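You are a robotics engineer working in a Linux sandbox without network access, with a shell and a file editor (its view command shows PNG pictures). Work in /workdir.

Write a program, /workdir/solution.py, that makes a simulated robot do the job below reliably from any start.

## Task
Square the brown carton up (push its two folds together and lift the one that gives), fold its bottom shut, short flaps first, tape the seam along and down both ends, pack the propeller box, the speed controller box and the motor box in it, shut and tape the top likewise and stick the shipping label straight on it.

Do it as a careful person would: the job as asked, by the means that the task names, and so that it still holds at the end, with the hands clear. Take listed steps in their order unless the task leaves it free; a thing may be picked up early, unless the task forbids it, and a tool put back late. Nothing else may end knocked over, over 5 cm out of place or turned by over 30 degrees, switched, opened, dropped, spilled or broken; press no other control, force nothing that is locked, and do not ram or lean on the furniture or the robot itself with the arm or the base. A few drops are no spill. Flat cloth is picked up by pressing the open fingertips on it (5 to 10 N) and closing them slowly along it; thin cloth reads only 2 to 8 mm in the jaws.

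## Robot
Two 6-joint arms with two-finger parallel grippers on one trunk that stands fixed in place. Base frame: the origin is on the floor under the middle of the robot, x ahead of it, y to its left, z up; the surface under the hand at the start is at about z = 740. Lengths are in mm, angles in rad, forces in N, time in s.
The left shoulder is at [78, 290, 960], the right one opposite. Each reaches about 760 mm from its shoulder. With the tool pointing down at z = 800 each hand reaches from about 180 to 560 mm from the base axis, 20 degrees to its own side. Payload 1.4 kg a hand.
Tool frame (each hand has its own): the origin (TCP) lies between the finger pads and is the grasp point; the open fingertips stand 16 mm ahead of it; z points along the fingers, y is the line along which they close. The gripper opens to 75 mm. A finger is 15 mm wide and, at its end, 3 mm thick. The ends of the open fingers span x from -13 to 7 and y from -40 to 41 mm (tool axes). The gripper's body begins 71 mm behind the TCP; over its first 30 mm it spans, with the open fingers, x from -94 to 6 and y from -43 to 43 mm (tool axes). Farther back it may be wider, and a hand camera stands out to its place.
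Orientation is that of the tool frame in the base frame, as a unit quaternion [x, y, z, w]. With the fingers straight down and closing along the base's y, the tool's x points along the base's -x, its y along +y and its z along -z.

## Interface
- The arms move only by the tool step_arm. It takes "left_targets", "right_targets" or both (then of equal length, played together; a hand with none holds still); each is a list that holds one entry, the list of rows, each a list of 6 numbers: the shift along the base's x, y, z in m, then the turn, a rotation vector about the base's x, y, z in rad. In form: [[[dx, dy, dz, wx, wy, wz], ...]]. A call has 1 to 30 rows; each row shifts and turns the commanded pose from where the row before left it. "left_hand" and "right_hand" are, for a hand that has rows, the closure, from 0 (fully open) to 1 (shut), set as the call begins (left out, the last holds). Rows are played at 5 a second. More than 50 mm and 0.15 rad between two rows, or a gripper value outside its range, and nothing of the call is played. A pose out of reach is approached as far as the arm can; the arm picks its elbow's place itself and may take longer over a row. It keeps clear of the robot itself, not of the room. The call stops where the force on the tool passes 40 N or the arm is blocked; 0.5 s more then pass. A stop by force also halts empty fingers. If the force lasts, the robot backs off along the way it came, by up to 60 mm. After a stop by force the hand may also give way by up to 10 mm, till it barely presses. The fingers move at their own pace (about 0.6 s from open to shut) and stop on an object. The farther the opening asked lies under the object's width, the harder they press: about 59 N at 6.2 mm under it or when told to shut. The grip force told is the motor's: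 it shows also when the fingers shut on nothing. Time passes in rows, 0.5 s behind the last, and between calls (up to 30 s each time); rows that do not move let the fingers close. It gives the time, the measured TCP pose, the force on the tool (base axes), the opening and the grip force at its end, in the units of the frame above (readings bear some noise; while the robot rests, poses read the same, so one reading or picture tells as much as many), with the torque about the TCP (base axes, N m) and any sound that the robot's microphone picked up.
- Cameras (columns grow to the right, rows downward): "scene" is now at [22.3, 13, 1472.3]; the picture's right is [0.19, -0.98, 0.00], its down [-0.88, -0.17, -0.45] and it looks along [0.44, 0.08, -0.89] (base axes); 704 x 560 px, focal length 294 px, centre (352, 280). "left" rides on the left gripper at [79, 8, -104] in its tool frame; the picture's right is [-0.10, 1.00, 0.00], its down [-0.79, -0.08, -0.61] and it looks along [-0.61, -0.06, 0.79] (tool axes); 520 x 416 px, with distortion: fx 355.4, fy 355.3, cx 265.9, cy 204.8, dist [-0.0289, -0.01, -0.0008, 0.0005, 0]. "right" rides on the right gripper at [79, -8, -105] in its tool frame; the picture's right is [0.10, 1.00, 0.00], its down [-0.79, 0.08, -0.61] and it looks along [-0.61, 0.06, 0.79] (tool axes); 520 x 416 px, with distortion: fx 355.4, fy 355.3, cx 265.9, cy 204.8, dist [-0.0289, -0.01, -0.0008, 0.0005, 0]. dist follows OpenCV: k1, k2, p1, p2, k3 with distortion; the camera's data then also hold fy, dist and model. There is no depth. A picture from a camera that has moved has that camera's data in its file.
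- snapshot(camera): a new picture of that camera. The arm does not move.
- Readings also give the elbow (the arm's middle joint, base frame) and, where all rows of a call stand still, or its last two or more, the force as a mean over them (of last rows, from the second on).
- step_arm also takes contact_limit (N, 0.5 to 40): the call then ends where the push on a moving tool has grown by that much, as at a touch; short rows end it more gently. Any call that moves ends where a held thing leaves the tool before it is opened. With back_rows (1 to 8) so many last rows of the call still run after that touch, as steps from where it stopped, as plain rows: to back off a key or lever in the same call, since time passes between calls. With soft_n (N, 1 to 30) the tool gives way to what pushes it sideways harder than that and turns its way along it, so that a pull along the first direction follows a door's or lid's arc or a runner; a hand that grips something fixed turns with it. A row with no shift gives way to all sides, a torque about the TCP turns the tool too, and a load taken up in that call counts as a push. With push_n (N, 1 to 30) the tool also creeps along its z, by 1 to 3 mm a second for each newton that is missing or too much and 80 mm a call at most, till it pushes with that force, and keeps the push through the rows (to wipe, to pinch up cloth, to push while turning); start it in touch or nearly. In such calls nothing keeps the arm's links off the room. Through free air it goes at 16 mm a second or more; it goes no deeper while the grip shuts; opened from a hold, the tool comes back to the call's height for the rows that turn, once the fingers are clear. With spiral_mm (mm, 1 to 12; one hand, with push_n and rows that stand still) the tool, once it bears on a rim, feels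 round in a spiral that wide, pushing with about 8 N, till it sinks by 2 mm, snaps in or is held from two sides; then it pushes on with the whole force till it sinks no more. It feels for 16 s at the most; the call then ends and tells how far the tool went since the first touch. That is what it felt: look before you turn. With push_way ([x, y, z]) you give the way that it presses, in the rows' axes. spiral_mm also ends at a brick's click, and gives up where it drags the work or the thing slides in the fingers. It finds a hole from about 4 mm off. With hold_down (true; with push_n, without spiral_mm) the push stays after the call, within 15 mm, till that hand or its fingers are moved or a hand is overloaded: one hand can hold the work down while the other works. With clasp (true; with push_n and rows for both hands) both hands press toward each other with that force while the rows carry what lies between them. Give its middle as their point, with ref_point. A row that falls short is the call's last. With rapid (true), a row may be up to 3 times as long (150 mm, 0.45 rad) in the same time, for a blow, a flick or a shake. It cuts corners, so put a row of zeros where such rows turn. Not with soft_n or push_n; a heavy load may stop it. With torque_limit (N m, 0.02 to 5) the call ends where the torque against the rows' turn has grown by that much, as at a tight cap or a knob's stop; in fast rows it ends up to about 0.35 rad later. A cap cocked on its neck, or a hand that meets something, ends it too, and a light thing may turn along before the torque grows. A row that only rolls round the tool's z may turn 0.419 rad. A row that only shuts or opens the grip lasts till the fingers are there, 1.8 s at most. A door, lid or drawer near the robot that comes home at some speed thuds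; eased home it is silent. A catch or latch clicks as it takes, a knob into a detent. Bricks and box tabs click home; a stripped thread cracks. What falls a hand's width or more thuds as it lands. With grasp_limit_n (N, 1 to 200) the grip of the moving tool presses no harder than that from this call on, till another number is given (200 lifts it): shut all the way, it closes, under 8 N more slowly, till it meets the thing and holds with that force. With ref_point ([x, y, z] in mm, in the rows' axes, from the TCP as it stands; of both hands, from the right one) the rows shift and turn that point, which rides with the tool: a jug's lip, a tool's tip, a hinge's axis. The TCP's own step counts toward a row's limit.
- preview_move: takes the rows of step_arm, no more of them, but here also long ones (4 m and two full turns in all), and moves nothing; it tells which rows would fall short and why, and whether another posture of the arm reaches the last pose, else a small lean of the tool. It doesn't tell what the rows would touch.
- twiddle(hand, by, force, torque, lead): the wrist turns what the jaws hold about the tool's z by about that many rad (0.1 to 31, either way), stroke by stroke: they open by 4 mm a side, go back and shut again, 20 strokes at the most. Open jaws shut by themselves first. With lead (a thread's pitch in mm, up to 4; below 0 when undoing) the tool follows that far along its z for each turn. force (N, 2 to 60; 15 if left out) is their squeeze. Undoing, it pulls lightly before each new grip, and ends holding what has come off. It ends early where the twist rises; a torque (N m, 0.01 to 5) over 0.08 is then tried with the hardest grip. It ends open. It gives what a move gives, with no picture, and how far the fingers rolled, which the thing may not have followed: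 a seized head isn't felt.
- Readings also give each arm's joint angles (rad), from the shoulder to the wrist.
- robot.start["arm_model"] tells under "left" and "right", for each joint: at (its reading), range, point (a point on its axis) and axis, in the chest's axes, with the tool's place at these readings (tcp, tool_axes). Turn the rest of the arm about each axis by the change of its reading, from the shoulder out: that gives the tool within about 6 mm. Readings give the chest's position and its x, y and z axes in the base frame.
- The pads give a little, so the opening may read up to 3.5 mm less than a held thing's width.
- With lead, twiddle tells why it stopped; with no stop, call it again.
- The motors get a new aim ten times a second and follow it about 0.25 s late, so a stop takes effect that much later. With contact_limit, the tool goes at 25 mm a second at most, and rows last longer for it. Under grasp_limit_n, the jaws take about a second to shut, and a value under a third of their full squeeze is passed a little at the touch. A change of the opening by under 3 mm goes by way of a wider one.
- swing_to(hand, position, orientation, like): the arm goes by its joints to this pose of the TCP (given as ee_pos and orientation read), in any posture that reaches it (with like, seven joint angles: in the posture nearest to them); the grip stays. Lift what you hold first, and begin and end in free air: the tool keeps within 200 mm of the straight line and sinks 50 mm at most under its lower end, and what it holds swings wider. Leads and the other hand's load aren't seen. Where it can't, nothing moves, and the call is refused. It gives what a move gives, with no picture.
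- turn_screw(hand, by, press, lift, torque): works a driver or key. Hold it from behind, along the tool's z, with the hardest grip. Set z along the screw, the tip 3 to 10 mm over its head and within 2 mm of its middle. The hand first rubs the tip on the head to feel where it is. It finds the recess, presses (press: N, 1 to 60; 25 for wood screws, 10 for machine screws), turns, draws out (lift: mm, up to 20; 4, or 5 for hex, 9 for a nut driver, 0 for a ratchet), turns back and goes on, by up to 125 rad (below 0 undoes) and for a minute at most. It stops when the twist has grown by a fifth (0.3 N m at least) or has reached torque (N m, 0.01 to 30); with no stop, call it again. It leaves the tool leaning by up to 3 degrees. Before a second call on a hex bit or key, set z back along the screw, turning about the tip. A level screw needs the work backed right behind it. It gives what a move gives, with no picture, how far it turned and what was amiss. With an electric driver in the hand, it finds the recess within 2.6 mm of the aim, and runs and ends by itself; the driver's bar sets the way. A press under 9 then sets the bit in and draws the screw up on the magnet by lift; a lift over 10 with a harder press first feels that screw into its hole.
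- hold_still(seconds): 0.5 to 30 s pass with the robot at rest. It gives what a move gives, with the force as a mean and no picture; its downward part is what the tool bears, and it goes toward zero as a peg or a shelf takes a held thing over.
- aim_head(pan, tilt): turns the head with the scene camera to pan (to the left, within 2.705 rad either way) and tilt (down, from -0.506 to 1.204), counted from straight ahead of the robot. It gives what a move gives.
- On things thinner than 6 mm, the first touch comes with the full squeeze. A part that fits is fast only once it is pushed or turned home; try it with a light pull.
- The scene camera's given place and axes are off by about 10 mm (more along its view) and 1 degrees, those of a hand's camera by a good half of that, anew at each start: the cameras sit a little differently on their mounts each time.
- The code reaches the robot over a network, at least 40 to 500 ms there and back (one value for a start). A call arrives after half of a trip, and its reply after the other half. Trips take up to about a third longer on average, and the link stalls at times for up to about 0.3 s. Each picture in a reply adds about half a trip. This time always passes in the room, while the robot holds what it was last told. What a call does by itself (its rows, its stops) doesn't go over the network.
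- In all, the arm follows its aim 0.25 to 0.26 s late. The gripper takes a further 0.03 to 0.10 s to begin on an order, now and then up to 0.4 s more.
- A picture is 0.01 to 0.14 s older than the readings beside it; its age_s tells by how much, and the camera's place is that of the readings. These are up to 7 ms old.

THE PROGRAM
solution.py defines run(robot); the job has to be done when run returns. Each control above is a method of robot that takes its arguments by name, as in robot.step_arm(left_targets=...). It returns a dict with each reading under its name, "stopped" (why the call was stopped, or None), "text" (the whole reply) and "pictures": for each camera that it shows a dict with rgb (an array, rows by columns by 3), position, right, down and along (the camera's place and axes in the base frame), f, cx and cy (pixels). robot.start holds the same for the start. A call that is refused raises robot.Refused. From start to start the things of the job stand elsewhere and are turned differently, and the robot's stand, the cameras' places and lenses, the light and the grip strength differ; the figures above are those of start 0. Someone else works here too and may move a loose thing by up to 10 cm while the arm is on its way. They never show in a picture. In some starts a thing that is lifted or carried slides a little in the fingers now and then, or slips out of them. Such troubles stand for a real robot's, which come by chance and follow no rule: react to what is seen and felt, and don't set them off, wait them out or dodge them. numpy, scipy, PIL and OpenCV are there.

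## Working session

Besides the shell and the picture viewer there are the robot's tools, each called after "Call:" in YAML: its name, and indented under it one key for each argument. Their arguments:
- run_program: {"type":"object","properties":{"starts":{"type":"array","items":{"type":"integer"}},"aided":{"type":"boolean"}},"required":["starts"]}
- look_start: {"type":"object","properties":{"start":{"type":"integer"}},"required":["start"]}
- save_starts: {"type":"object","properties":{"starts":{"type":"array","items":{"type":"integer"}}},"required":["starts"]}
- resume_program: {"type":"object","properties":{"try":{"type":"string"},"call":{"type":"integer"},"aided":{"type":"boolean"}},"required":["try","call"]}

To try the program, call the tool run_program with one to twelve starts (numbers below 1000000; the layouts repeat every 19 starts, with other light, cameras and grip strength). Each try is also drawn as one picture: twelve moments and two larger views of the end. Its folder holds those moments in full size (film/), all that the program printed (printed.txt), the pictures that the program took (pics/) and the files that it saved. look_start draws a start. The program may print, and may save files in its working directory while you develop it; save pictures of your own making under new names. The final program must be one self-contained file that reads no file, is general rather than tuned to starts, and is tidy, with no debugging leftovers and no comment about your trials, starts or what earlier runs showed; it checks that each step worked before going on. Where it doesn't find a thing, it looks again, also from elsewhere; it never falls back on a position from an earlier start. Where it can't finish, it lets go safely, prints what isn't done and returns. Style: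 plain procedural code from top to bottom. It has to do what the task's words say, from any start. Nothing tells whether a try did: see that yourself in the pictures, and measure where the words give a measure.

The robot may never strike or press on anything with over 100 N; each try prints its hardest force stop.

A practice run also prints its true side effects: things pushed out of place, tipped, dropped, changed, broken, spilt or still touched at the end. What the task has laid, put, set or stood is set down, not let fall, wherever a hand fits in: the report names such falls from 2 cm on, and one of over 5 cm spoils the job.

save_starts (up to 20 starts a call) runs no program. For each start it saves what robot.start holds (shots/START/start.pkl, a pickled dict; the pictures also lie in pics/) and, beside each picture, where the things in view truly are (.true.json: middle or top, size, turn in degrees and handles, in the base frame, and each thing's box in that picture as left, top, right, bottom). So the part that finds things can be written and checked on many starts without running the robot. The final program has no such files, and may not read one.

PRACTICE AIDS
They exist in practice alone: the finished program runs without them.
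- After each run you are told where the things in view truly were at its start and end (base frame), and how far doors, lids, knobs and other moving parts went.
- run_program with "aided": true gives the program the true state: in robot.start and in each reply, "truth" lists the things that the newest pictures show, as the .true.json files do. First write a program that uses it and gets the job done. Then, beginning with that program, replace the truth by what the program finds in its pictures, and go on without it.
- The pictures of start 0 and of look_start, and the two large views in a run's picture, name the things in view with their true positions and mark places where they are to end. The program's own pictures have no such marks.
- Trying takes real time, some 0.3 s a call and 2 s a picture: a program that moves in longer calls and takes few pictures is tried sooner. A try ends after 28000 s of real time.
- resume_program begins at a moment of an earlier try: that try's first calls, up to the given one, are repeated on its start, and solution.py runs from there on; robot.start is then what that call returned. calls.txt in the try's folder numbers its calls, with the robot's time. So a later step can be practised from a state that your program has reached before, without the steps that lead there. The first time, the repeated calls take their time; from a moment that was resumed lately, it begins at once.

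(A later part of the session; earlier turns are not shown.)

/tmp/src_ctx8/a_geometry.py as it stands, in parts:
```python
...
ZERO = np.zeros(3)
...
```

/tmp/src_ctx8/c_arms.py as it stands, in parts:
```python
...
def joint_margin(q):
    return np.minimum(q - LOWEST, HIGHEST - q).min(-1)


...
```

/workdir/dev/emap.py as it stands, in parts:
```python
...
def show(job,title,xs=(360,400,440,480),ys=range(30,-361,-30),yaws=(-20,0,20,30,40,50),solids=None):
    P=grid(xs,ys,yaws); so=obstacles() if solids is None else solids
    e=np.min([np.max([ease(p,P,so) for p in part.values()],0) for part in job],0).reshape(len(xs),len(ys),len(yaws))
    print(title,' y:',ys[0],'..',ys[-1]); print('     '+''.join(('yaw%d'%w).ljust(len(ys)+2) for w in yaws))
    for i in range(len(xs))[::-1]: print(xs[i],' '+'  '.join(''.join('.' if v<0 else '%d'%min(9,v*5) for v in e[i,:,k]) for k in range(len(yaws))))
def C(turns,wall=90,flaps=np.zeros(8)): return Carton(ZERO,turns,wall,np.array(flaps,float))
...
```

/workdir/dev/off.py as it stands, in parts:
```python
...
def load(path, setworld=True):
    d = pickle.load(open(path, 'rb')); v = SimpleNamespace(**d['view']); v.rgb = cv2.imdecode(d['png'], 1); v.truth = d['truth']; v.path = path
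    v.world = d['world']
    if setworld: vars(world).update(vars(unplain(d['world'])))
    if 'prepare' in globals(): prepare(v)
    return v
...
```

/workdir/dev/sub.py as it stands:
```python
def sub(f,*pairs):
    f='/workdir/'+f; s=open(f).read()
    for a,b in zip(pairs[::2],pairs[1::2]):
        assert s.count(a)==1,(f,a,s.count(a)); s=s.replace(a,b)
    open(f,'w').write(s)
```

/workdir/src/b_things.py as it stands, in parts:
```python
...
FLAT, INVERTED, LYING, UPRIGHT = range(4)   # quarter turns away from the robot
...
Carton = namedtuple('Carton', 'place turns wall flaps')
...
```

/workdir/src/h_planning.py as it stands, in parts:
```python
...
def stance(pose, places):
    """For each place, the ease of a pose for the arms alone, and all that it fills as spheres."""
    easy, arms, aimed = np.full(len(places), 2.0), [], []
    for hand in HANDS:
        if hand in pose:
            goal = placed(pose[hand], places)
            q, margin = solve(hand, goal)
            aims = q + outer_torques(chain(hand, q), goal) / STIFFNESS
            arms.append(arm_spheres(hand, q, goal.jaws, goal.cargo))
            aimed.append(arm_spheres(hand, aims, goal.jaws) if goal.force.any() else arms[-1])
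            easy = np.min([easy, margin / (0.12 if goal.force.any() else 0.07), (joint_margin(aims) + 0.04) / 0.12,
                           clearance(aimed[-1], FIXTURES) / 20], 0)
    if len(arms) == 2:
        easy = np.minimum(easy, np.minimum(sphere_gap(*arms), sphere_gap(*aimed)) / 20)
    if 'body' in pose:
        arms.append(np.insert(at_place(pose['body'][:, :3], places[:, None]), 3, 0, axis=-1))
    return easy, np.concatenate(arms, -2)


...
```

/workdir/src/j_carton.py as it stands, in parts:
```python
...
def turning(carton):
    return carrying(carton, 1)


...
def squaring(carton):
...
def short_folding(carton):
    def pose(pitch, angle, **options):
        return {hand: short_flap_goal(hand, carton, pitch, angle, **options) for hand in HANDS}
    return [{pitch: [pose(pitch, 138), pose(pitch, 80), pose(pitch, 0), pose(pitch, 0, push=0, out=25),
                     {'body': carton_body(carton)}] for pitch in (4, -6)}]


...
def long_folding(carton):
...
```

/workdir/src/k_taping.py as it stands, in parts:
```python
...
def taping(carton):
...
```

```bash
cd /workdir; cat src/k_taping.py src/g_looking.py; cat dev/overlay.py dev/x2.py dev/b.sh dev/dall.sh dev/emap.py
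```

```text
# ------------------------------------------------------------------ taping

TAPING_GRASP = gun_grasp(15, 180)
GUN_UPRIGHT = np.array([[0, 0, -1], [0, -1, 0], [-1, 0, 0.0]])


def top_of(carton):
    return carton_slabs(carton)[:4, :, 2].max() + CARD / 2


def roller_goal(carton, along, height, tilt, push=0, down=0):
    """The gun's roller so far along the seam and over the top, with its handle tilted ahead."""
    held = holding('tape gun', TAPING_GRASP)
    return held._replace(p=np.array([0, along, top_of(carton) + height]), R=Rx(-tilt) @ GUN_UPRIGHT @ held.R,
                         point=(GUN_ROLLER + GUN_HEIGHT * UP - held.p) @ held.R, force=push * LEFT - down * UP)


def straddle_goal(carton, angle, down=0, push=0):
    """The left fingers, one on each long flap, as those stand at an angle."""
    height = top_of(carton) + 7.5 * sin(42) + 55 * cos(angle) + CARD / 2 * (sin(angle) - 1)
    jaws = min(2 * (71.8 - 55 * sin(angle) + CARD / 2 * cos(angle)), 75)
    return Goal(np.array([0, 65, height]), tool(0, 0, -42, -90), TIP, jaws, push * LEFT - down * UP)


def steady_goal(carton, down=0, push=0):
    """The left fingers on the far edge of the top, out of the gun's way."""
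    return Goal(np.array([58, 60, top_of(carton)]), tool(-140, 50), HEEL, 0.0, push * LEFT - down * UP)


def taping(carton):
    def pose(left, *roller):
        return {'left': left, 'right': roller_goal(carton, *roller)}
    first, second = straddle_goal(carton, 90, 11.5), steady_goal(carton, 11)
    return [{None: [pose(second, 117, -50, 56, -5.5), pose(first, -117, -50, -25, 5.5),
                    pose(second, 150, -30, 45), pose(second, 117, -50, 32, -4),
                    pose(backed(straddle_goal(carton, 36), 0, 50), -145, 30, -15),
                    pose(first, -135, -50, -25), pose(first, -40, 10, 0, 1, 7),
                    pose(backed(second, 0, 40), -40, 10, 0, 1, 7), pose(second, 30, 10, 20, 1, 7),
                    pose(second, 88, 10, 50, 0, 7), {'body': carton_body(carton)}]}]


def ready_gun():
    """Lay the gun where it is out of the way and can be taken up for taping."""
    seek('tape gun')
    place = world.places['tape gun']
    if grasp_ease('tape gun', 'right', TAPING_GRASP, place[None])[0] < 0.5:
        if not put_aside('tape gun', carton_body(world.carton) + [*world.carton.place[:2], 0, 100]):
            raise Trouble('the tape gun cannot be taken up')
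        seek('tape gun')


def run_tape():
    """Hold the long flaps down, and roll the tape up one end, along the seam and down the other."""
    carton = world.carton
    flaps = list(upper_flaps(carton)[1])

    def roll(*stops, **options):
        work(*[{'right': roller_goal(carton, *stop)} for stop in stops], **options)

    def hold(*goals, **options):
        work(*[{'left': goal} for goal in goals], **options)

    def rips(count, where):
        if world.heard.count('rip') < count:
            raise Trouble('the tape has not stuck ' + where)
        world.heard = []

    first = max(carton.flaps[flaps].min(), 36)
    approach({'left': backed(straddle_goal(carton, first), 0, 50), 'right': roller_goal(carton, -145, 30, -15)})
    hold(backed(straddle_goal(carton, first), 0, 3), rest=2)
    for angle in (45, 55, 65, 75, 90):
        if angle > first or angle == 90:
            hold(straddle_goal(carton, angle, 11.5 * sin(angle)), step=6, rest=2)
    world.maybe = [with_flaps(carton, flaps, 90)]
    if abs(lag('left')[2]) > 10:
        raise Trouble('the long flaps do not lie shut')

    world.heard = []
    roll((-135, -50, -25), step=12, rest=3)
    settle('right')
    roll((-118, -50, -25), step=5)
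    work(*[{'left': straddle_goal(carton, 90, 11.5, push), 'right': roller_goal(carton, -117, -50, -25, press)}
           for push, press in ((0, 2), (-2.5, 5.5))], rest=3)
    roll((-117, -6, -25, 5.5), step=5, rest=2)
    work({'left': straddle_goal(carton, 90, 11.5), 'right': roller_goal(carton, -117, -6, -25, 1)})
    roll((-117, 4, -22), (-112, 12, -18), (-96, 12, -12), step=4, rest=2)
    settle('right')
    roll((-96, 10, -12, 0.5, 2), (-96, 10, -12, 1, 7), rest=3)
    roll((-70, 10, -5, 1, 7), (-40, 10, 0, 1, 7), step=5, rest=2)
    rips(1, 'at the start')

    hold(straddle_goal(carton, 90), rest=2)
    hold(backed(straddle_goal(carton, 90), 30, 25), step=6)
    world.carton, world.maybe = world.maybe[0], [carton]
    travel(left=placed(backed(steady_goal(carton), 0, 40), carton.place))
    hold(backed(steady_goal(carton), 0, 1), step=8, rest=2)
    hold(steady_goal(carton, 11), rest=2)
    roll((-10, 10, 8, 1, 7), (30, 10, 20, 1, 7), (60, 10, 35, 1, 7), (88, 10, 50, 0, 7), step=5, turn=3, rest=2)

    world.arms['right'].trim = np.zeros(6)
    roll((92, 10, 52, 0, 1), (112, 14, 55), (123, 6, 56), (121, -10, 56), step=4, rest=2)
    settle('right')
    work(*[{'left': steady_goal(carton, 11, push), 'right': roller_goal(carton, 117, -10, 56, press, 0.5)}
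           for push, press in ((0, -2), (2.5, -5.5))], rest=3)
    roll((117, -50, 56, -5.5, 0.5), step=4, rest=2)
    for tilt in (48, 40, 32, 26):
        if 'snap' not in world.heard:
            roll((117, -50, tilt, -4), turn=2.3, rest=2)
    work({'left': steady_goal(carton, 11), 'right': roller_goal(carton, 121, -50, 38)})
    roll((150, -30, 45), (150, 50, 40), step=8)
    hold(steady_goal(carton), backed(steady_goal(carton), 20, 40), step=8)
    if 'snap' not in world.heard:
        raise Trouble('the tape has not been cut')


def tape_seam():
    if not world.arms['right'].goal.cargo.name:
        ready_gun()
        arrange(taping, TAPING_PLACE[world.carton.turns])
        seek('tape gun')
        world.gun_rest = world.places['tape gun']
        pick('tape gun', 'right', TAPING_GRASP)
    run_tape()
    put('tape gun', 'right', TAPING_GRASP, world.gun_rest)
    survey()


# ------------------------------------------------------------------ packing

# For each box, in the order of packing: its middle across and along the carton, how far ahead of
# it and how deep the fingertips hold it, and the hand's pitch and lean. The hand with its camera
# is nearly as long as the carton, which leaves little choice.
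STOWAGE = {'propeller box': (36, 0, 22, 16, 12, 12),
           'speed controller box': (-24, 60, -16, 14, 18, -4),
           'motor box': (-24, -16, 13, 12, 1, -4)}


def stowing_grasp(name, yaw):
    ahead, depth, pitch = STOWAGE[name][2:5]
    return box_grasp(name, yaw, pitch, ahead, depth)


def stow_goal(name, style, height=0):
    """A box in the hand, so high over its place in the carton."""
    across, along, _, _, _, lean = STOWAGE[name]
    end, side = style[1:]
    held = holding(name, stowing_grasp(name, 0))
    R = Ry(-side * lean) @ Rz(90 * end)
    floor = TABLE + 2 * CARD + BOXES[name][1] / 2 * abs(sin(lean))
    p = [side * across, end * along, floor] + R @ (held.p - TABLE * UP)
    p[0] -= side * across * min(height / 160, 1)
    return held._replace(p=p + height * UP, R=R @ held.R)


def packing(carton):
    styles = [(hand, end, side) for hand in HANDS for end in (1, -1) for side in (1, -1)
              if world.stowage in (None, (end, side))]
    names = [name for name in STOWAGE if name not in world.packed]
    return [{style: [{style[0]: stow_goal(name, style, height)} for name in names for height in (0, 180)]
             for style in styles}, {None: [{'body': carton_body(carton)}]}]


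def pack_box(name):
    style = arrange(packing, FOLDING_PLACE[UPRIGHT])[0]
    hand = style[0]
    grasps = [stowing_grasp(name, yaw) for yaw in box_yaws(name)]

    def eases(places):
        return np.array([grasp_ease(name, hand, grasp, places) for grasp in grasps])

    seek(name)
    if eases(world.places[name][None]).max() < 0.4:
        spots = spots_for(name)
        if not relocate(name, spots, np.clip(eases(spots).max(0) - 0.6, 0, 0.7)):
            raise Trouble('the %s is out of reach' % name)
        seek(name)
    grasp = grasps[eases(world.places[name][None]).argmax()]
    pick(name, hand, grasp)

    approach({hand: stow_goal(name, style, 180)})
    settle(hand, within=3)
    work(*[{hand: stow_goal(name, style, height)} for height in (160, 40)], step=12)
    goal = placed(stow_goal(name, style), world.carton.place)
    let_go(hand, goal, BOXES[name][1] + 8)
    world.packed, world.stowage = world.packed + [name], style[1:]
    work(*[{hand: stow_goal(name, style, height)._replace(jaws=BOXES[name][1] + 8, cargo=NOTHING)}
           for height in (40, 160, 180)], step=15)
    survey()


def pack():
    for name in STOWAGE:
        if name not in world.packed:
            pack_box(name)


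# ------------------------------------------------------------------ labelling

def label_goal(style, height=2, jaws=0.0):
    """The fingers at the label's near end, in a frame that lies at that end and runs along it."""
    yaw, pitch, roll = style
    return Goal(np.array([16.0, 0, height]), tool(yaw, pitch, 0, roll), TIP, jaws)


def with_label(goal):
    spheres = np.array([[ahead, 0, 0] for ahead in (25, 60)]) @ goal.R + TIP
    return goal._replace(cargo=Cargo('label', 0.0, 0.0, ZERO, np.c_[spheres, [30, 30]]))


def peeling(style):
    """Up to the label, round its end, and up and back with it; about the feeder's place."""
    goal = shifted(label_goal(style, jaws=30.0), LABEL_END)
    return [shifted(goal, [-45, 0, 50]), shifted(goal, [-34, 0, 0]), goal] + [
        shifted(goal, by, jaws=0.0) for by in ([-4, 0, 13], [-14, 0, 38], [-29, 0, 68], [-45, 0, 105])]


def label_place(hand, side):
    """Where the label's near end is to lie: lengthwise on the top, beside the seam."""
    return np.array([side * 33, -SIDE[hand] * 50, SIDE[hand] * 90])


def laying_pose(carton, style, height=6):
    hand, grasp, side, _ = style
    return {hand: placed(with_label(label_goal(grasp, top_of(carton) + height)), label_place(hand, side))}


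def pressing_pose(carton, style, along, across=0, height=0, down=0):
    hand, _, side, (yaw, pitch) = style
    R = tool(yaw, pitch)
    goal = Goal(np.array([along, across, top_of(carton) + tip_depth(R, UP) + height]), R, TIP, 0.0, -down * UP)
    return {OTHER[hand]: placed(goal, label_place(hand, side))}


def labelling(carton):
    grasps = [(hand, (yaw, pitch, roll)) for hand in HANDS for yaw in (0, -25, 25) for pitch in (60, 48)
              for roll in (90, -90)]
    eases = [ease([{hand: goal} for goal in peeling(grasp)], world.places['label feeder'][None],
                  obstacles('label feeder', 'carton'))[0] for hand, grasp in grasps]
    scores = [min(easy, 1) - abs(grasp[0]) / 100 - (60 - grasp[1]) / 50
              for easy, (hand, grasp) in zip(eases, grasps)]
    grasps = [grasps[i] for i in np.argsort(scores)[::-1][:3] if scores[i] > max(scores) - 0.35]
    styles = [(hand, grasp, side, press) for hand, grasp in grasps for side in (1, -1)
              for press in ((150, 25), (-150, 25), (-100, 25), (100, 25))]
    return [{style: [{**laying_pose(carton, style), **pressing_pose(carton, style, 76, down=5)},
                     laying_pose(carton, style, 80), pressing_pose(carton, style, 10, height=40),
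                     hovering(laying_pose(carton, style), 70)] for style in styles},
            {None: [{'body': carton_body(carton)}]}]


def stick_label():
    style = arrange(labelling, TAPING_PLACE[UPRIGHT])[0]
    carton, (hand, grasp) = world.carton, style[:2]
    seek('label feeder')
    way = [placed(goal, world.places['label feeder']) for goal in peeling(grasp)]
    travel(**{hand: way[0]})
    move(rest=2, **{hand: way[1]})
    settle(hand)
    move(step=8, rest=3, **{hand: way[2]})
    grip(hand, 0.0)
    move(step=5, **{hand: way[3:-1] + [with_label(way[-1])]})

    approach(laying_pose(carton, style, 80))
    work(laying_pose(carton, style, 40), rest=2)
    settle(hand)
    work(laying_pose(carton, style), step=5, rest=2)
    travel(**{OTHER[hand]: placed(pressing_pose(carton, style, 76, height=40)[OTHER[hand]], carton.place)})
    work(pressing_pose(carton, style, 76), step=8, rest=2)
    work(pressing_pose(carton, style, 76, down=5), rest=3)
    goal = world.arms[hand].goal._replace(jaws=15.0, cargo=NOTHING)
    back = Rz(carton.place[2]) @ (-SIDE[hand] * LEFT)
    move(rest=3, **{hand: shifted(goal, 6 * UP)})
    move(step=5, **{hand: [shifted(goal, 6 * UP + 25 * back), shifted(goal, 40 * UP + 60 * back)]})
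    park(**{hand: 5 if hand == 'left' else 30})
    work(pressing_pose(carton, style, 76), pressing_pose(carton, style, 76, height=12))
    for along, across in ((45, 0), (88, -18), (88, 18), (12, -18), (12, 18)):
        work(*[pressing_pose(carton, style, along, across, height, down)
               for height, down in ((12, 0), (0, 0), (0, 5), (0, 5), (0, 5), (0, 0), (12, 0))], step=8)
    work(pressing_pose(carton, style, 12, 18, 50))
    survey()


# ------------------------------------------------------------------ looking

def lookouts(target):
    """Views of the table from the head, with the arms drawn aside, and then from the hands."""
    for left, right in ((5, 30), (12, 80), (-8, 10), (35, 55)):
        park(left=left, right=right)
        yield take('scene')
    for hand in HANDS:
        if not world.arms[hand].goal.cargo.name:
            for goal in spread_views(hand, target, 3):
                travel(rest=4, **{hand: goal})
                yield take(hand)
            park()


def seek(name):
    """Look for a thing until it is found."""
    near = world.places.get(name)
    for view in lookouts(np.r_[(400, -100) if near is None else near[:2], TABLE]):
        place = find(view, name, near)
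        if place is not None:
            world.places[name] = place
            return
    raise Trouble('the %s is not to be seen' % name)


def has_moved(place, before, period=360):
    return norm(place[:2] - before[:2]) > 12 or abs(wrap(place[2] - before[2], period)) > 8


def survey():
    """Find the carton afresh, and with it the other things that are in view."""
    for view in lookouts(np.r_[world.carton.place[:2], TABLE + 60]):
        carton = find_carton(view, [world.carton] + world.maybe)
        if carton:
            break
    else:
        raise Trouble('the carton is not to be seen')
    world.carton, world.maybe = carton, []
    for name in loose_things() + ['label feeder']:
        place = find(view, name, world.places[name])
        if place is not None and has_moved(place, world.places[name], 90):
            world.places[name] = place


def make_sure_of_carton():
    """Check, with the hands close by, that the carton is still where it was seen."""
    view = take('scene')
    carton = shift_carton(view, evidence(view, 'card', brown_things('carton')), world.carton)[0]
    if has_moved(carton.place, world.carton.place):
        world.carton = carton
        raise Trouble('the carton has moved')


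def take_stock():
    """Find all the things, and learn from the flat carton how the arms and cameras are off."""
    world.reply = world.robot.aim_head(pan=-0.3, tilt=1.08)
    world.carton = None
    seek('tape gun')
    world.carton = Carton(np.array([400.0, -200.0, 0.0]), FLAT, 2.0, np.zeros(8))
    for view in lookouts(np.r_[world.carton.place[:2], TABLE]):
        carton = find_carton(view, [world.carton])
        if carton and view.camera == 'scene':
            world.carton = world.carton._replace(place=carton.place)
            break
    else:
        raise Trouble('the carton is not to be seen')
    for name in ('leaflet', 'label feeder', *BOXES):
        seek(name)

    views = [view]
    for hand in HANDS:
        for goal in spread_views(hand, np.r_[world.carton.place[:2], TABLE], 12):
            travel(rest=4, **{hand: goal})
            views.append(take(hand))
        park()
    make_sure_of_carton()
    errors, misses = fit_errors(views)
    if np.median(np.concatenate(misses)) > 0.8:
        raise Trouble('the views of the carton do not agree')
    world.head_errors = errors['scene']
    for hand in HANDS:
        world.arms[hand].errors = errors[hand]
        adopt(hand)

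    world.carton = world.carton._replace(place=world.carton.place + errors['carton'])
    for name in list(world.places):
        seek(name)
    world.homes = {**world.places, 'carton': world.carton.place}
    corners = obstacles('leaflet')[len(FIXTURES):].reshape(-1, 3)
    world.front = max(corners[:, 0].min(), 190)

# ================================================================== DEV OVERLAY
import pickle, os, traceback, time as _time, copy, sys
np.set_printoptions(precision=1, suppress=True, linewidth=200)
_out = open('out.txt', 'w')
def log(*a): _out.write(' '.join(map(str, a)) + '\n'); _out.flush()
dev = SimpleNamespace(n=0, truth={}, seen={}, log=[], views=0, dry=False)
class Recorder:
    def __init__(s, robot): s.robot = robot; s.start = robot.start; s.Refused = robot.Refused
    def __getattr__(s, name):
        def call(**kw):
            r = getattr(s.robot, name)(**kw); dev.n += 1
            if name == 'snapshot': dev.seen = {t['name']: t for t in r.get('truth', [])}; dev.truth.update(dev.seen)
            if r.get('heard'): log('      HEARD', r['heard'])
            for l in r.get('text', '').split('\n'):
                if 'out of reach' in l or 'leant' in l or l.startswith('stopped'): log('      !!', l.replace('out of reach, approached as far as the arm can', '')[:160])
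            dev.log.append((dev.n, name, kw, {k: v for k, v in r.items() if k != 'pictures'}, {h: (a.sent.copy(), a.wanted.copy(), a.drift.copy(), a.trim.copy(), a.goal.cargo.name) for h, a in world.arms.items()}))
            return r
        return call
def plain(x):
    if isinstance(x, tuple) and hasattr(x, '_fields'): return {'_t': type(x).__name__, **{k: plain(v) for k, v in x._asdict().items()}}
    if isinstance(x, SimpleNamespace): return {'_t': 'SimpleNamespace', **{k: plain(v) for k, v in vars(x).items() if k not in ('robot',)}}
    if isinstance(x, dict): return {k: plain(v) for k, v in x.items() if k not in ('pictures',)}
    if isinstance(x, list): return [plain(v) for v in x]
    return x
def unplain(x):
    if isinstance(x, list): return [unplain(v) for v in x]
    if isinstance(x, dict):
        d = {k: unplain(v) for k, v in x.items() if k != '_t'}
        return globals()[x['_t']](**d) if '_t' in x else d
    return x
_take = take
def take(camera):
    v = _take(camera); os.makedirs('views', exist_ok=True); dev.views += 1; v.n = dev.n
    if not dev.dry:
        d = {k: x for k, x in vars(v).items() if k in ('camera', 'read_p', 'read_R', 'f', 'centre', 'dist', 'arms', 'q', 'load', 'p', 'R', 'n')}
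        pickle.dump({'view': d, 'png': cv2.imencode('.png', v.rgb)[1], 'truth': dev.seen, 'world': plain(world)}, open('views/%04d_%s.pkl' % (dev.n, camera), 'wb'))
    return v
def felt(h):
    a = world.arms[h]; q = readings(h); links = chain(h, q)
    t = STIFFNESS * (a.sent - q - a.trim - FRICTION[h] * a.drift) - outer_torques(links, a.goal._replace(force=ZERO))
    A = np.array([torques(links, links[0] + links[1] @ a.goal.point, e) for e in np.eye(3)]).T; w = 1 / np.array([.3, 1.2, 1.2, .2, .2, .2])
    return np.linalg.lstsq(A * w[:, None], t * w, rcond=None)[0]
_play = play
def play(paths, goals, rest):
    try: _play(paths, goals, rest)
    finally:
        f = sys._getframe(1)
        while f.f_code.co_name in ('move', 'run', 'travel', 'grip', '<lambda>') and f.f_back: f = f.f_back
        for h in paths:
            g, m = goals[h], measured(h)
            log('%4d %4.0f %s' % (dev.n, world.reply['time'], f.f_code.co_name[:12]), h[0], g.p.round(0), 'e', m.p - g.p, rotvec(m.R @ g.R.T) / DEG, 'F', felt(h), 'w%.0f' % opening(h))
def dump(): pickle.dump(dev.log, open('log.pkl', 'wb'))
def true_place(name):
    t = dev.truth.get({'tape gun': 'red tape gun', 'leaflet': 'carton leaflet'}.get(name, name))
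    if not t: return None
    p = np.array([*t['centre'][:2], t['yaw']], float)
    if name in ('label feeder', 'leaflet'): p[2] = wrap(p[2] + 90)
    if name == 'leaflet': p[:2] -= (Rz(p[2]) @ [96.5, 0, 0])[:2]
    return p
WALLS = ('front', 'right', 'back', 'left')
PARTS = [w + ' wall' for w in WALLS] + [w + ' ' + e + ' flap' for e in ('bottom', 'top') for w in WALLS]
def true_carton(truth, guess):
    idx, cs, wall, flaps, known = [], [], guess.wall, np.array(guess.flaps, float), np.zeros(8, bool)
    for i, n in enumerate(PARTS):
        t = truth.get('brown carton' + (' ' + n if i else ''))
        if t:
            idx.append(i); cs.append(t['centre'])
            if i > 3: flaps[i - 4] = t['now']; known[i - 4] = True
            elif i: wall = 180 - t['now'] if i == 2 else t['now']
    if len(idx) < 2: return None, known, 0
    c = guess._replace(wall=wall, flaps=flaps); s = carton_slabs(c._replace(place=np.zeros(3))).mean(1)[idx]
    r = least_squares(lambda x: (at_place(s, x) - cs).ravel(), np.array(guess.place, float))
    return c._replace(place=r.x), known, np.abs(r.fun).max()


def fmt(c): return 'T%d %s wall %.0f flaps %s' % (c.turns, np.round(c.place, 1), c.wall, np.round(c.flaps).astype(int))
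def print(*a): log('PRINT', *a)
_survey = survey
def survey():
    _survey(); log('%4d    SEEN' % dev.n, fmt(world.carton), 'q', np.array(world.quality))
    if dev.dry: return
    c, known, res = true_carton(dev.truth_carton, world.carton)
    if c: log('        TRUE', fmt(c), 'known', ''.join('01'[int(k)] for k in known), 'res %.1f' % res, 'err', world.carton.place - c.place)
_take2 = take
def take(camera):
    v = _take2(camera)
    if camera == 'scene': dev.truth_carton = dev.seen
    return v
_find = find
def find(view, name, near=None):
    p = _find(view, name, near); t = true_place(name) if {'tape gun': 'red tape gun', 'leaflet': 'carton leaflet'}.get(name, name) in dev.seen else None
    if not dev.dry and (sys._getframe(1).f_code.co_name != 'survey' or p is None or (t is not None and has_moved(p, t, 90))):
        log('%4d    FIND' % dev.n, view.camera, name, p, 'q %.2f' % np.ravel(world.quality)[0], 'err', None if p is None or t is None else np.r_[(p - t)[:2], wrap(p[2] - t[2])])
    return p
def traced(name):
    f = globals()[name]
    def g(*a, **k):
        log('%4d  >> %s' % (dev.n, name), *[x.__name__ if callable(x) else x for x in a if isinstance(x, (str, int, float)) or callable(x) or (isinstance(x, np.ndarray) and x.shape == (3,))])
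        r = f(*a, **k)
        if r is not None: log('      << %s' % name, r)
        return r
    globals()[name] = g
for _n in ('arrange', 'carry', 'pick', 'put', 'relocate', 'put_aside', 'withdraw', 'run_tape', 'shove'): traced(_n)
_job_ease = job_ease
def job_ease(job, places, start=None):
    e = _job_ease(job, places, start); log('      ease max %.2f at %s, n>0.7: %d of %d' % (e.max(), places[e.argmax()], (e > .7).sum(), len(e))); return e
def checkpoint(k):
    if dev.dry: return
    world.reply = world.robot.hold_still(seconds=0.5); os.makedirs('ckpt', exist_ok=True)
    pickle.dump({'world': plain(world), 'k': k, 'truth': dev.truth}, open('ckpt/%02d_%04d_%.1f.pkl' % (k, dev.n, world.reply['time']), 'wb'))
    log('CHECKPOINT step %d call %d' % (k, dev.n))
def restore(path, robot):
    d = pickle.load(open(path, 'rb')); vars(world).update(vars(unplain(d['world']))); world.robot = robot; dev.truth = d['truth']; dev.n = int(os.path.basename(path).split('_')[1])
    log('RESUMED', path); return d['k']
def run(robot):
    import glob
    robot = Recorder(robot); world.arms = {}; first = 0
    try:
        if dev.dry: first = restore(dev.dry, robot)
        elif robot.start['time'] > 1:
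            def miss(p): r = pickle.load(open(p, 'rb'))['world']['reply']; return sum(np.abs(np.array(r[h + '_joint angles']) - robot.start[h + '_joint angles']).sum() for h in HANDS) + abs(r['time'] - robot.start['time']) / 100
            paths = [p for p in glob.glob('/workdir/runs/*/ckpt/*.pkl') if abs(float(p[:-4].split('_')[-1]) - robot.start['time']) < 3]
            first = restore(min(sorted(paths)[::-1], key=miss), robot)
        else: dev.truth = {t['name']: t for t in robot.start.get('truth', [])}; start(robot)
        for k, (name, step) in list(enumerate(STEPS))[first:]:
            if k > first: checkpoint(k)
            if k >= STOP: break
            log('STEP', k, name, 'cpu %.0f' % _time.process_time())
            if not attempt(name, step): log('GAVE UP', name); withdraw(); break
        else: withdraw(); log('ALL DONE')
    except Exception: log(traceback.format_exc())
    log('END time %.0f calls %d cpu %.0f' % (world.reply['time'], dev.n, _time.process_time()))
    if not dev.dry: dump()
#!/bin/bash
# b.sh STOP [extra.py] : dev build that stops before step STOP
echo "STOP = ${1:-99}" > /tmp/stop.py; /workdir/dev/build.sh /tmp/stop.py dev/x2.py $2
#!/bin/bash
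# dall.sh seed layouts...
export OMP_NUM_THREADS=1 OPENBLAS_NUM_THREADS=1; seed=$1; shift; printf '%s\n' "$@" | xargs -P2 -I{} python3 /workdir/dev/dry3.py {} $seed 2>&1 | cut -c1-230
"""ease maps; exec after off.py"""
world.places={}; world.carton=None; world.maybe=[]; world.packed=[]; world.stowage=None
world.arms={h:SimpleNamespace(errors=np.zeros(24)) for h in HANDS}
def show(job,title,xs=(360,400,440,480),ys=range(30,-361,-30),yaws=(-20,0,20,30,40,50),solids=None):
    P=grid(xs,ys,yaws); so=obstacles() if solids is None else solids
    e=np.min([np.max([ease(p,P,so) for p in part.values()],0) for part in job],0).reshape(len(xs),len(ys),len(yaws))
    print(title,' y:',ys[0],'..',ys[-1]); print('     '+''.join(('yaw%d'%w).ljust(len(ys)+2) for w in yaws))
    for i in range(len(xs))[::-1]: print(xs[i],' '+'  '.join(''.join('.' if v<0 else '%d'%min(9,v*5) for v in e[i,:,k]) for k in range(len(yaws))))
def C(turns,wall=90,flaps=np.zeros(8)): return Carton(ZERO,turns,wall,np.array(flaps,float))
def why(poses,place,solids=None):
    place=np.array(place,float); so=obstacles() if solids is None else solids
    for k,pose in enumerate(poses):
        o=[]; A=[]; B=[]
        for h in HANDS:
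            if h in pose:
                g=placed(pose[h],place); q,m=solve(h,g); aims=q+outer_torques(chain(h,q),g)/STIFFNESS; S=arm_spheres(h,q,g.jaws,g.cargo); Sa=arm_spheres(h,aims,g.jaws); A.append(S); B.append(Sa)
                mm=np.minimum(q-LOWEST,HIGHEST-q); ma=np.minimum(aims-LOWEST,HIGHEST-aims); gs=gaps(S[:-3],so)
                o.append('%s m%.2f J%d %.2f aimJ%d %.2f gap %.0f(#%d) aimfix %.0f self %.0f'%(h[0],m,mm.argmin()+1,mm.min(),ma.argmin()+1,ma.min(),gs.min(),gs.argmin(),gaps(Sa[:-3],FIXTURES).min(),sphere_gap(Sa[:-20],Sa[-6:])-10))
        if len(A)==2: o.append('arms %.0f %.0f'%(sphere_gap(*A),sphere_gap(*B)))
        print(k,' | '.join(o))
```

```bash
cd /workdir
cat dev/dry3.py dev/off.py dev/top.py dev/sub.py dev/s2.sh dev/sum.sh dev/build.sh; cat /tmp/w8.py
```

```text
"""dry3.py layout [seed]: whole job with ideal arms and eyes; log /tmp/dry/N/out.txt, map /tmp/dry/N/map.png"""
import sys,pickle,os,glob,time,numpy as np
s0=int(sys.argv[1]); seed=int(sys.argv[2]) if len(sys.argv)>2 else 0; D='/tmp/dry/%d'%s0; os.makedirs(D,exist_ok=True); os.chdir(D); STOP=99
exec(compile(''.join(open(f).read() for f in sorted(glob.glob('/workdir/src/*.py'))+['/workdir/dev/overlay.py','/workdir/dev/x2.py','/workdir/dev/top.py']),'all','exec'))
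open('all.py','w').write(''.join(open(f).read() for f in sorted(glob.glob('/workdir/src/*.py'))+['/workdir/dev/overlay.py','/workdir/dev/x2.py']))
dev.dry=True; st=pickle.load(open('/workdir/shots/%d/start.pkl'%s0,'rb')); rng=np.random.default_rng(seed); maps=[]
class Robot:
    class Refused(Exception): pass
    def __init__(s): s.start=st; s.r=dict(st)
    def step_arm(s,**k):
        s.r['time']+=.2*max(len(k.get(h+'_targets',[[]])[0]) for h in HANDS)+1; dev.n+=1
        return dict(s.r,heard='rip, rip, rip, snap')
    def __getattr__(s,n): return lambda **k: dict(s.r)
start(Robot()); dev.width={}; dev.bad=[]
def readings(h): return world.arms[h].wanted
def opening(h): g=world.arms[h].goal; return max(g.jaws,g.cargo.width-1.5,dev.width.get(h,0))
_pick=pick
def pick(name,hand,grasp):
    dev.last=name; dev.width[hand]=holding(name,grasp).cargo.width-1.5; _pick(name,hand,grasp); dev.width={}
def take(camera): dev.views+=1; return SimpleNamespace(camera=camera)
def find(view,name,near=None): return near
def find_carton(view,beliefs):
    world.quality=0; c=beliefs[0]; maps.append(topmap(world.places,c,title=str(dev.n),k=.28))
    return c._replace(place=c.place+rng.normal(0,1,3)*[4,4,1.5]*(seed>0))
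def make_sure_of_carton(): pass
def check_tape(): pass
def check_packed(*a): pass
def check_label(*a): pass
_p2=play
def play(paths,goals,rest):
    n=max(len(p) for p in paths.values()); S={h:arm_spheres(h,paths[h][np.minimum(np.arange(n),len(paths[h])-1),:6],max(goals[h].jaws,goals[h].cargo.width),goals[h].cargo) if h in paths else spheres_now(h)[None] for h in HANDS}
    _p2(paths,goals,rest); out=[]
    for h in paths:
        for name,so in [(n,solids_of(n,p)) for n,p in world.places.items() if not (n=='label feeder' and sys._getframe(2).f_code.co_name=='shove')]+[('fix',FIXTURES)]:
            g=gaps(S[h][:,:-2],so).min()
            if g<6 and name!=getattr(dev,'last',0): out.append('%s-%s %.0f'%(h[0],name,g))
        for name,so in (('carton',carton_slabs(world.carton)),('table',TABLE_TOP)):
            g=gaps(S[h][:,4:-2],so).min()
            if g<0: log('         near',h[0],name,'%.0f'%g,np.unravel_index(gaps(S[h][:,4:-2],so).argmin(),S[h][:,4:-2].shape[:2])[1]+4)
    g=sphere_gap(S['left'],S['right']).min()
    if g<10: out.append('arms %.0f'%g)
    if out: log('         HIT',*out); dev.bad+=out
pl,cp=pickle.load(open('/workdir/dev/layouts.pkl','rb'))[s0]; world.places=dict(pl); world.carton=Carton(cp,FLAT,2.0,np.zeros(8)); world.homes={**pl,'carton':cp}
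world.front=max(obstacles('leaflet')[len(FIXTURES):].reshape(-1,3)[:,0].min(),190)
if seed:
    for h in HANDS: world.arms[h].errors=rng.normal(0,1,24)*ARM_ERRORS
t=time.time(); res='OK'; maps.append(topmap(world.places,world.carton,title='start',k=.28))
for k,(name,step) in list(enumerate(STEPS))[1:]:
    log('STEP',k,name)
    try: step()
    except Exception as e: log(traceback.format_exc()); res='FAIL %s: %r'%(name,e); pickle.dump(plain(world),open('world.pkl','wb')); break
_out.flush(); T=open('out.txt').read()
sys.stdout.write('%d %s cpu %.0f sim %.0f calls %d views %d carries %d picks %d %s\n'%(s0,res,time.time()-t,world.reply['time'],dev.n,dev.views,T.count('>> carry'),T.count('>> pick'),sorted(set(dev.bad))[:6]))
maps.append(topmap(world.places,world.carton,[spheres_now(h) for h in HANDS],title='end',k=.28)); maps+=[maps[0]*0]*(-len(maps)%5)
cv2.imwrite('map.png',np.vstack([np.hstack(maps[i:i+5]) for i in range(0,len(maps),5)])[...,::-1])
"""offline: exec src + overlay in this namespace, load dumped views"""
import glob, os, sys, pickle
os.makedirs('/tmp/off', exist_ok=True); os.chdir('/tmp/off')
exec(compile(''.join(open(f).read() for f in sorted(glob.glob('/workdir/src/*.py')) + ['/workdir/dev/overlay.py']), 'src', 'exec'))
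def load(path, setworld=True):
    d = pickle.load(open(path, 'rb')); v = SimpleNamespace(**d['view']); v.rgb = cv2.imdecode(d['png'], 1); v.truth = d['truth']; v.path = path
    v.world = d['world']
    if setworld: vars(world).update(vars(unplain(d['world'])))
    if 'prepare' in globals(): prepare(v)
    return v
def views(run, cam=''): return sorted(glob.glob('/workdir/runs/%s/views/*%s.pkl' % (run, cam)))
def mont(ims, cols, path='/tmp/m.png', w=None):
    if w: ims = [cv2.resize(i, (w, int(w * i.shape[0] / i.shape[1])), interpolation=cv2.INTER_AREA if w < i.shape[1] else cv2.INTER_CUBIC) for i in ims]
    H, W = max(i.shape[0] for i in ims), max(i.shape[1] for i in ims); out = np.zeros((H * -(-len(ims) // cols), W * cols, 3), np.uint8)
    for k, i in enumerate(ims): out[k // cols * H:k // cols * H + i.shape[0], k % cols * W:k % cols * W + i.shape[1]] = i
    cv2.imwrite(path, out[..., ::-1])
S8 = (1, 2, 4, 6, 9, 12, 14, 18)
def calibrated(s):
    """views of run 042 with their calibrated cameras, moved into the true frame"""
    E = pickle.load(open('/workdir/dev/cal042.pkl', 'rb'))[s]; vs = [load(p) for p in views('042_start%d' % s)]
    L = {e[0]: e for e in pickle.load(open('/workdir/runs/042_start%d/log.pkl' % s, 'rb'))}; dev.truth = {}
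    c = np.r_[E['true'][:2], 0]; R = Rz(-E['carton'][2])
    for v in vs:
        if v.camera != 'scene': v.q = v.q - BACKLASH * L[v.n][4][v.camera][2]
        place_view(v, E[v.camera]); v.p = c + R @ (v.p - c - E['carton'] * [1, 1, 0]); v.R = R @ v.R; dev.truth.update(v.truth)
    return vs
def ortho(v, place, z, half, k=3, R=None):
    g = np.stack(np.meshgrid(np.arange(-half[0] * k, half[0] * k), -np.arange(-half[1] * k, half[1] * k)), -1) / k
    P = np.dstack([g, 0 * g[..., 0]]); P = at_place((P if R is None else P @ R.T) + np.array(z if np.ndim(z) else [0, 0, z]), place)
    return cv2.remap(v.rgb, project(v, P).astype(np.float32), None, cv2.INTER_CUBIC)
def ticks(im, k, step=10):
    im = im.copy(); h, w = im.shape[:2]
    for t in range(-300, 301, step):
        c = (255, 255, 0) if t % 50 == 0 else (0, 255, 255); l = 14 if t % 50 == 0 else 7
        for y in (0, h // 2 - l // 2, h - l): cv2.line(im, (int(w // 2 + t * k), y), (int(w // 2 + t * k), y + l), c)
        for x in (0, w // 2 - l // 2, w - l): cv2.line(im, (x, int(h // 2 + t * k)), (x + l, int(h // 2 + t * k)), c)
    return im
"""top-down maps; exec after off.py"""
import json
def layout(s):
    truth = {t['name']: t for f in sorted(glob.glob('/workdir/shots/%d/pics/*.true.json' % s)) for t in json.load(open(f))['things']}
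    dev.truth = truth
    places = {n: true_place(n) for n in (*BOXES, 'tape gun', 'label feeder', 'leaflet')}
    c = true_carton(truth, Carton(np.array([400, -200, 0.]), FLAT, 2.0, np.zeros(8)))[0]
    return places, c
COL = {'propeller box': (255, 140, 0), 'speed controller box': (0, 170, 60), 'motor box': (40, 80, 255), 'tape gun': (230, 0, 0), 'label feeder': (90, 90, 120), 'leaflet': (170, 170, 170)}
def topmap(places, carton, spheres=(), title='', k=.36):
    im = np.full((int(830 * k), int(1300 * k), 3), 255, np.uint8)
    def uv(P): P = np.asarray(P); return np.stack([(520 - P[..., 1]) * k, (900 - P[..., 0]) * k], -1)
    def poly(P, c, fill=True):
        h = cv2.convexHull((16 * uv(P)).astype(np.int32))
        cv2.fillConvexPoly(im, h, c, cv2.LINE_AA, 4) if fill else cv2.polylines(im, [h], True, c, 1, cv2.LINE_AA, 4)
    for x in range(200, 900, 100): cv2.line(im, (0, int((900 - x) * k)), (im.shape[1], int((900 - x) * k)), (225, 225, 225) if x != 400 else (170, 200, 255))
    for y in range(-700, 600, 100): cv2.line(im, (int((520 - y) * k), 0), (int((520 - y) * k), im.shape[0]), (225, 225, 225) if y else (170, 200, 255))
    poly(FIXTURES[0], (60, 60, 60))
    for n, p in places.items():
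        if p is not None:
            for s in solids_of(n, p): poly(s, COL[n])
    if carton:
        for s in carton_slabs(carton): poly(s, (150, 110, 50), False)
    for S in spheres:
        for s in S: cv2.circle(im, tuple(int(v) for v in uv(s[:3])), int(s[3] * k), (0, 0, 0) if s[2] < 860 else (190, 190, 255), 1)
    cv2.putText(im, title, (3, 14), 0, .5, (0, 0, 0)); cv2.rectangle(im, (0, 0), (im.shape[1] - 1, im.shape[0] - 1), (0, 0, 0))
    return im
def sub(f,*pairs):
    f='/workdir/'+f; s=open(f).read()
    for a,b in zip(pairs[::2],pairs[1::2]):
        assert s.count(a)==1,(f,a,s.count(a)); s=s.replace(a,b)
    open(f,'w').write(s)
#!/bin/bash
# short log: only steps, carries, seen/true, prints
dev/sum.sh $1 ${2:-130} | grep -v "FIND\|ease max\|relocate\|<< put_aside\|CHECKPOINT\|>> put_aside"
#!/bin/bash
# log without the per-move lines
grep -v "^ *[0-9]* *[0-9]* [a-z_<>]* [lr] \[" "$1" | cut -c1-${2:-170}
#!/bin/bash
# build.sh            -> final solution.py ;  build.sh x.py -> dev solution with overlay and x.py
cd /workdir; if [ -z "$1" ]; then cat src/*.py > solution.py; else cat src/*.py dev/overlay.py "$@" > solution.py; fi; python3 -m py_compile solution.py; date
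exec(open('/workdir/dev/off.py').read()); exec(open('/workdir/dev/emap.py').read()); exec(open('/workdir/dev/top.py').read())
L=pickle.load(open('/workdir/dev/layouts.pkl','rb'))
tubes = [Carton(ZERO, t, 90.0, np.repeat([90.0 * (t > INVERTED), 0], 4)) for t in range(4)]
world.places={'tape gun':np.array([2000,0,0.])}
ims=[]
def add(title,job,place,c):
    st,R=best_styles(job,place); R=R[R[:,2]-R[:,3]<TABLE+87]
    im=topmap({},c._replace(place=place),[R+[0,0,-300,0]],title+str(st)[:40],k=.36)
    for s in L:
        p=L[s][0]['label feeder']; P=at_place(FEEDER[::2],p)[[0,1,3,2]]; cv2.polylines(im,[np.stack([(520-P[:,1])*.36,(900-P[:,0])*.36],-1).astype(np.int32)],True,(255,100,100))
    ims.append(im[60:280,30:400])
F=C(FLAT,2)
add('sq',squaring(F)[:3],SQUARING_PLACE,F); add('slide',carrying(F),SQUARING_PLACE,F)
for t in tubes[:3]: add('turn',turning(t),TURNING_PLACE,t)
add('shift',carrying(tubes[1]),TURNING_PLACE,tubes[1])
for t in tubes[1],tubes[3]:
    add('fold',short_folding(t)+long_folding(t)+carrying(t),FOLDING_PLACE[t.turns],t); add('tape',taping(t)+carrying(t),TAPING_PLACE[t.turns],t)
mont(ims,4,w=460)
for t,ends in ((0,0),(2,0)):
    xs=(340,370,400,430); ys=range(-60,-251,-20); yaws=(-15,-10,-5,0,5,10); P=grid(xs,ys,yaws)
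    for st in (TURNING_PLACE,np.array([440,-175,-12.])):
        e=job_ease(turning(tubes[t]),P,st).reshape(4,-1,6); print('turn',t,'from',st,'y -60 step -20; yaws',yaws)
        for i in range(4)[::-1]: print(xs[i],' '+'  '.join(''.join('.' if v<0 else '%d'%min(9,v*5) for v in e[i,:,k]) for k in range(6)))
```

```bash
cd /workdir; python3 - <<'E'
exec(open('dev/sub.py').read())
sub('src/h_planning.py','margin / (0.12 if goal.force.any() else 0.07), (joint_margin(aims) + 0.04) / 0.12,\n                           clearance','margin / 0.12, (joint_margin(aims) + 0.04) / 0.12,\n                           clearance')
E
cat > /tmp/w9.py <<'E'
exec(open('/workdir/dev/off.py').read()); exec(open('/workdir/dev/emap.py').read()); exec(open('/workdir/dev/top.py').read())
L=pickle.load(open('/workdir/dev/layouts.pkl','rb'))
tubes = [Carton(ZERO, t, 90.0, np.repeat([90.0 * (t > INVERTED), 0], 4)) for t in range(4)]
F=C(FLAT,2)
xs=(370,390,410,430,450,470); ys=range(-100,-281,-20)
show(squaring(F)[:3],'square only',xs,ys,(-20,-14,-8,-2,4,10))
show(squaring(F),'square+turn',xs,ys,(-20,-14,-8,-2,4,10))
for t in tubes[:3]: show(turning(t),'turn %d'%t.turns,xs,ys,(-20,-14,-8,-2,4,10))
for t in tubes[1],tubes[3]:
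    show(short_folding(t)+long_folding(t),'fold %d'%t.turns,(340,360,380,400,420,440),ys,(-14,-8,-2,4,10,16))
    show(taping(t),'tape %d'%t.turns,xs,ys,(30,35,40,45,50))
E
time python3 /tmp/w9.py
```

```text
square only  y: -100 .. -280
     yaw-20      yaw-14      yaw-8       yaw-2       yaw4        yaw10       
470  6666666653  6666666666  6666666666  6666666666  666666662.  6666640...
450  6666666666  6666666666  6666666666  6666666666  6666666663  66666652..
430  6666666666  6666666666  6666666666  6666666666  6666666666  666666661.
410  6666666666  6666666666  6666666666  6666666666  6666666666  6666666650
390  6666666666  6666666666  6666666666  6666666666  6666666666  6666666664
370  4444566666  6666666666  6666666666  6666666666  6666666666  6666666666
square+turn  y: -100 .. -280
     yaw-20      yaw-14      yaw-8       yaw-2       yaw4        yaw10       
470  ..........  ......0220  01123430.1  45642.041.  41..22....  0220......
450  ....00....  4443210.12  4654133302  413542.2..  6520.3....  ..130.....
430  .......11.  0112244110  666631341.  64225411..  355201....  20.2......
410  123320..01  0134322301  44445302..  664224....  21452.....  531.......
390  21122011..  441221011.  44411210..  334411....  53030.....  353.......
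370  ...000..0.  3330.00...  21110.1...  420120....  3330......  122.......
turn 0  y: -100 .. -280
     yaw-20      yaw-14      yaw-8       yaw-2       yaw4        yaw10       
470  ..00...0..  210.022...  12430.1...  31.12.....  130.......  ..........
450  ....11....  2343101...  41332.0...  630.1.....  .12.......  0.........
430  3210.01...  3223100...  63023.....  353.......  1.1.......  2.........
410  11.01.....  230130....  3320......  123.......  3.........  1.........
390  010.......  .01.0.....  1010......  30........  4.........  ..........
370  ..........  1..0......  00........  12........  1.........  ..........
turn 1  y: -100 .. -280
     yaw-20      yaw-14      yaw-8       yaw-2       yaw4        yaw10       
470  012321.130  664324531.  6666551...  66352.....  652.......  2.........
450  2101243101  64565431..  665643....  66650.....  351.......  2.........
430  65332131..  563342....  45541.....  5643......  64........  1.........
410  5531231...  23422.....  4232......  631.......  43........  ..........
390  223203....  41130.....  431.......  33........  2.........  ..........
370  00131.....  3311......  121.......  2.........  ..........  ..........
turn 2  y: -100 .. -280
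     yaw-20      yaw-14      yaw-8       yaw-2       yaw4        yaw10       
470  ..0220.02.  554312330.  5545633...  66643.....  343.......  3.........
450  210.1230..  2346641...  6666500...  66621.....  632.......  3.........
430  45532012..  6643540...  66663.....  665.......  621.......  2.........
410  3234242...  534530....  6443......  663.......  6.........  1.........
390  012332....  44232.....  3440......  44........  4.........  ..........
370  ...030....  1241......  313.......  52........  1.........  ..........
fold 1  y: -100 .. -280
     yaw-14      yaw-8       yaw-2       yaw4        yaw10       yaw16       
440  ..........  .220......  23530.....  66531.....  320.......  ..........
420  ..........  02231.....  345640....  666431....  5320......  0.........
400  ...01.....  222351....  3566640...  6665420...  65320.....  21........
380  ..0222....  2234551...  4566663...  6666420...  66431.....  421.......
360  ..22331...  22456640..  56666630..  666641....  66530.....  532.......
340  .2223451..  23466652..  5666641...  666630....  66530.....  331.......
tape 1  y: -100 .. -280
     yaw30       yaw35       yaw40       yaw45       yaw50       
470  ..........  ..........  ...11.....  444441....  4320......
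450  ..........  ..........  0124441...  4444442...  44442.....
430  ..........  ....020...  44444442..  44444441..  4444430...
410  ..........  11123441..  223444440.  02444443..  3333443...
390  ......00..  111144443.  ..0333342.  .00002441.  ....1442..
370  .00002341.  ....111131  .......140  ......143.  .....3441.
fold 3  y: -100 .. -280
     yaw-14      yaw-8       yaw-2       yaw4        yaw10       yaw16       
440  ..........  .22230....  235663....  5666641...  356520....  2430......
420  .....0....  2223440...  3456663...  2466641...  124420....  0220......
400  ...2221...  22235640..  24566652..  0235642...  .02421....  ..00......
380  ..222340..  22345663..  01356641..  ..134420..  ...001....  ..........
360  .2223354..  023566641.  ..135552..  ...0021...  .....0....  ..........
340  122234563.  ..135662..  ...00241..  .....00...  ..........  ..........
tape 3  y: -100 .. -280
     yaw30       yaw35       yaw40       yaw45       yaw50       
470  ..........  0.........  44444430..  444444430.  4444430...
450  ..........  4443331...  444444441.  44444442..  2222220...
430  121.......  444444430.  333333333.  11111111..  000000....
410  34443222..  2222222221  111111111.  ..........  ..........
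390  ..........  ..........  ..........  ..........  ..........
370  ..........  ..........  ..........  ..........  ..........
real	0m8.037s
user	0m7.739s
sys	0m0.380s
```

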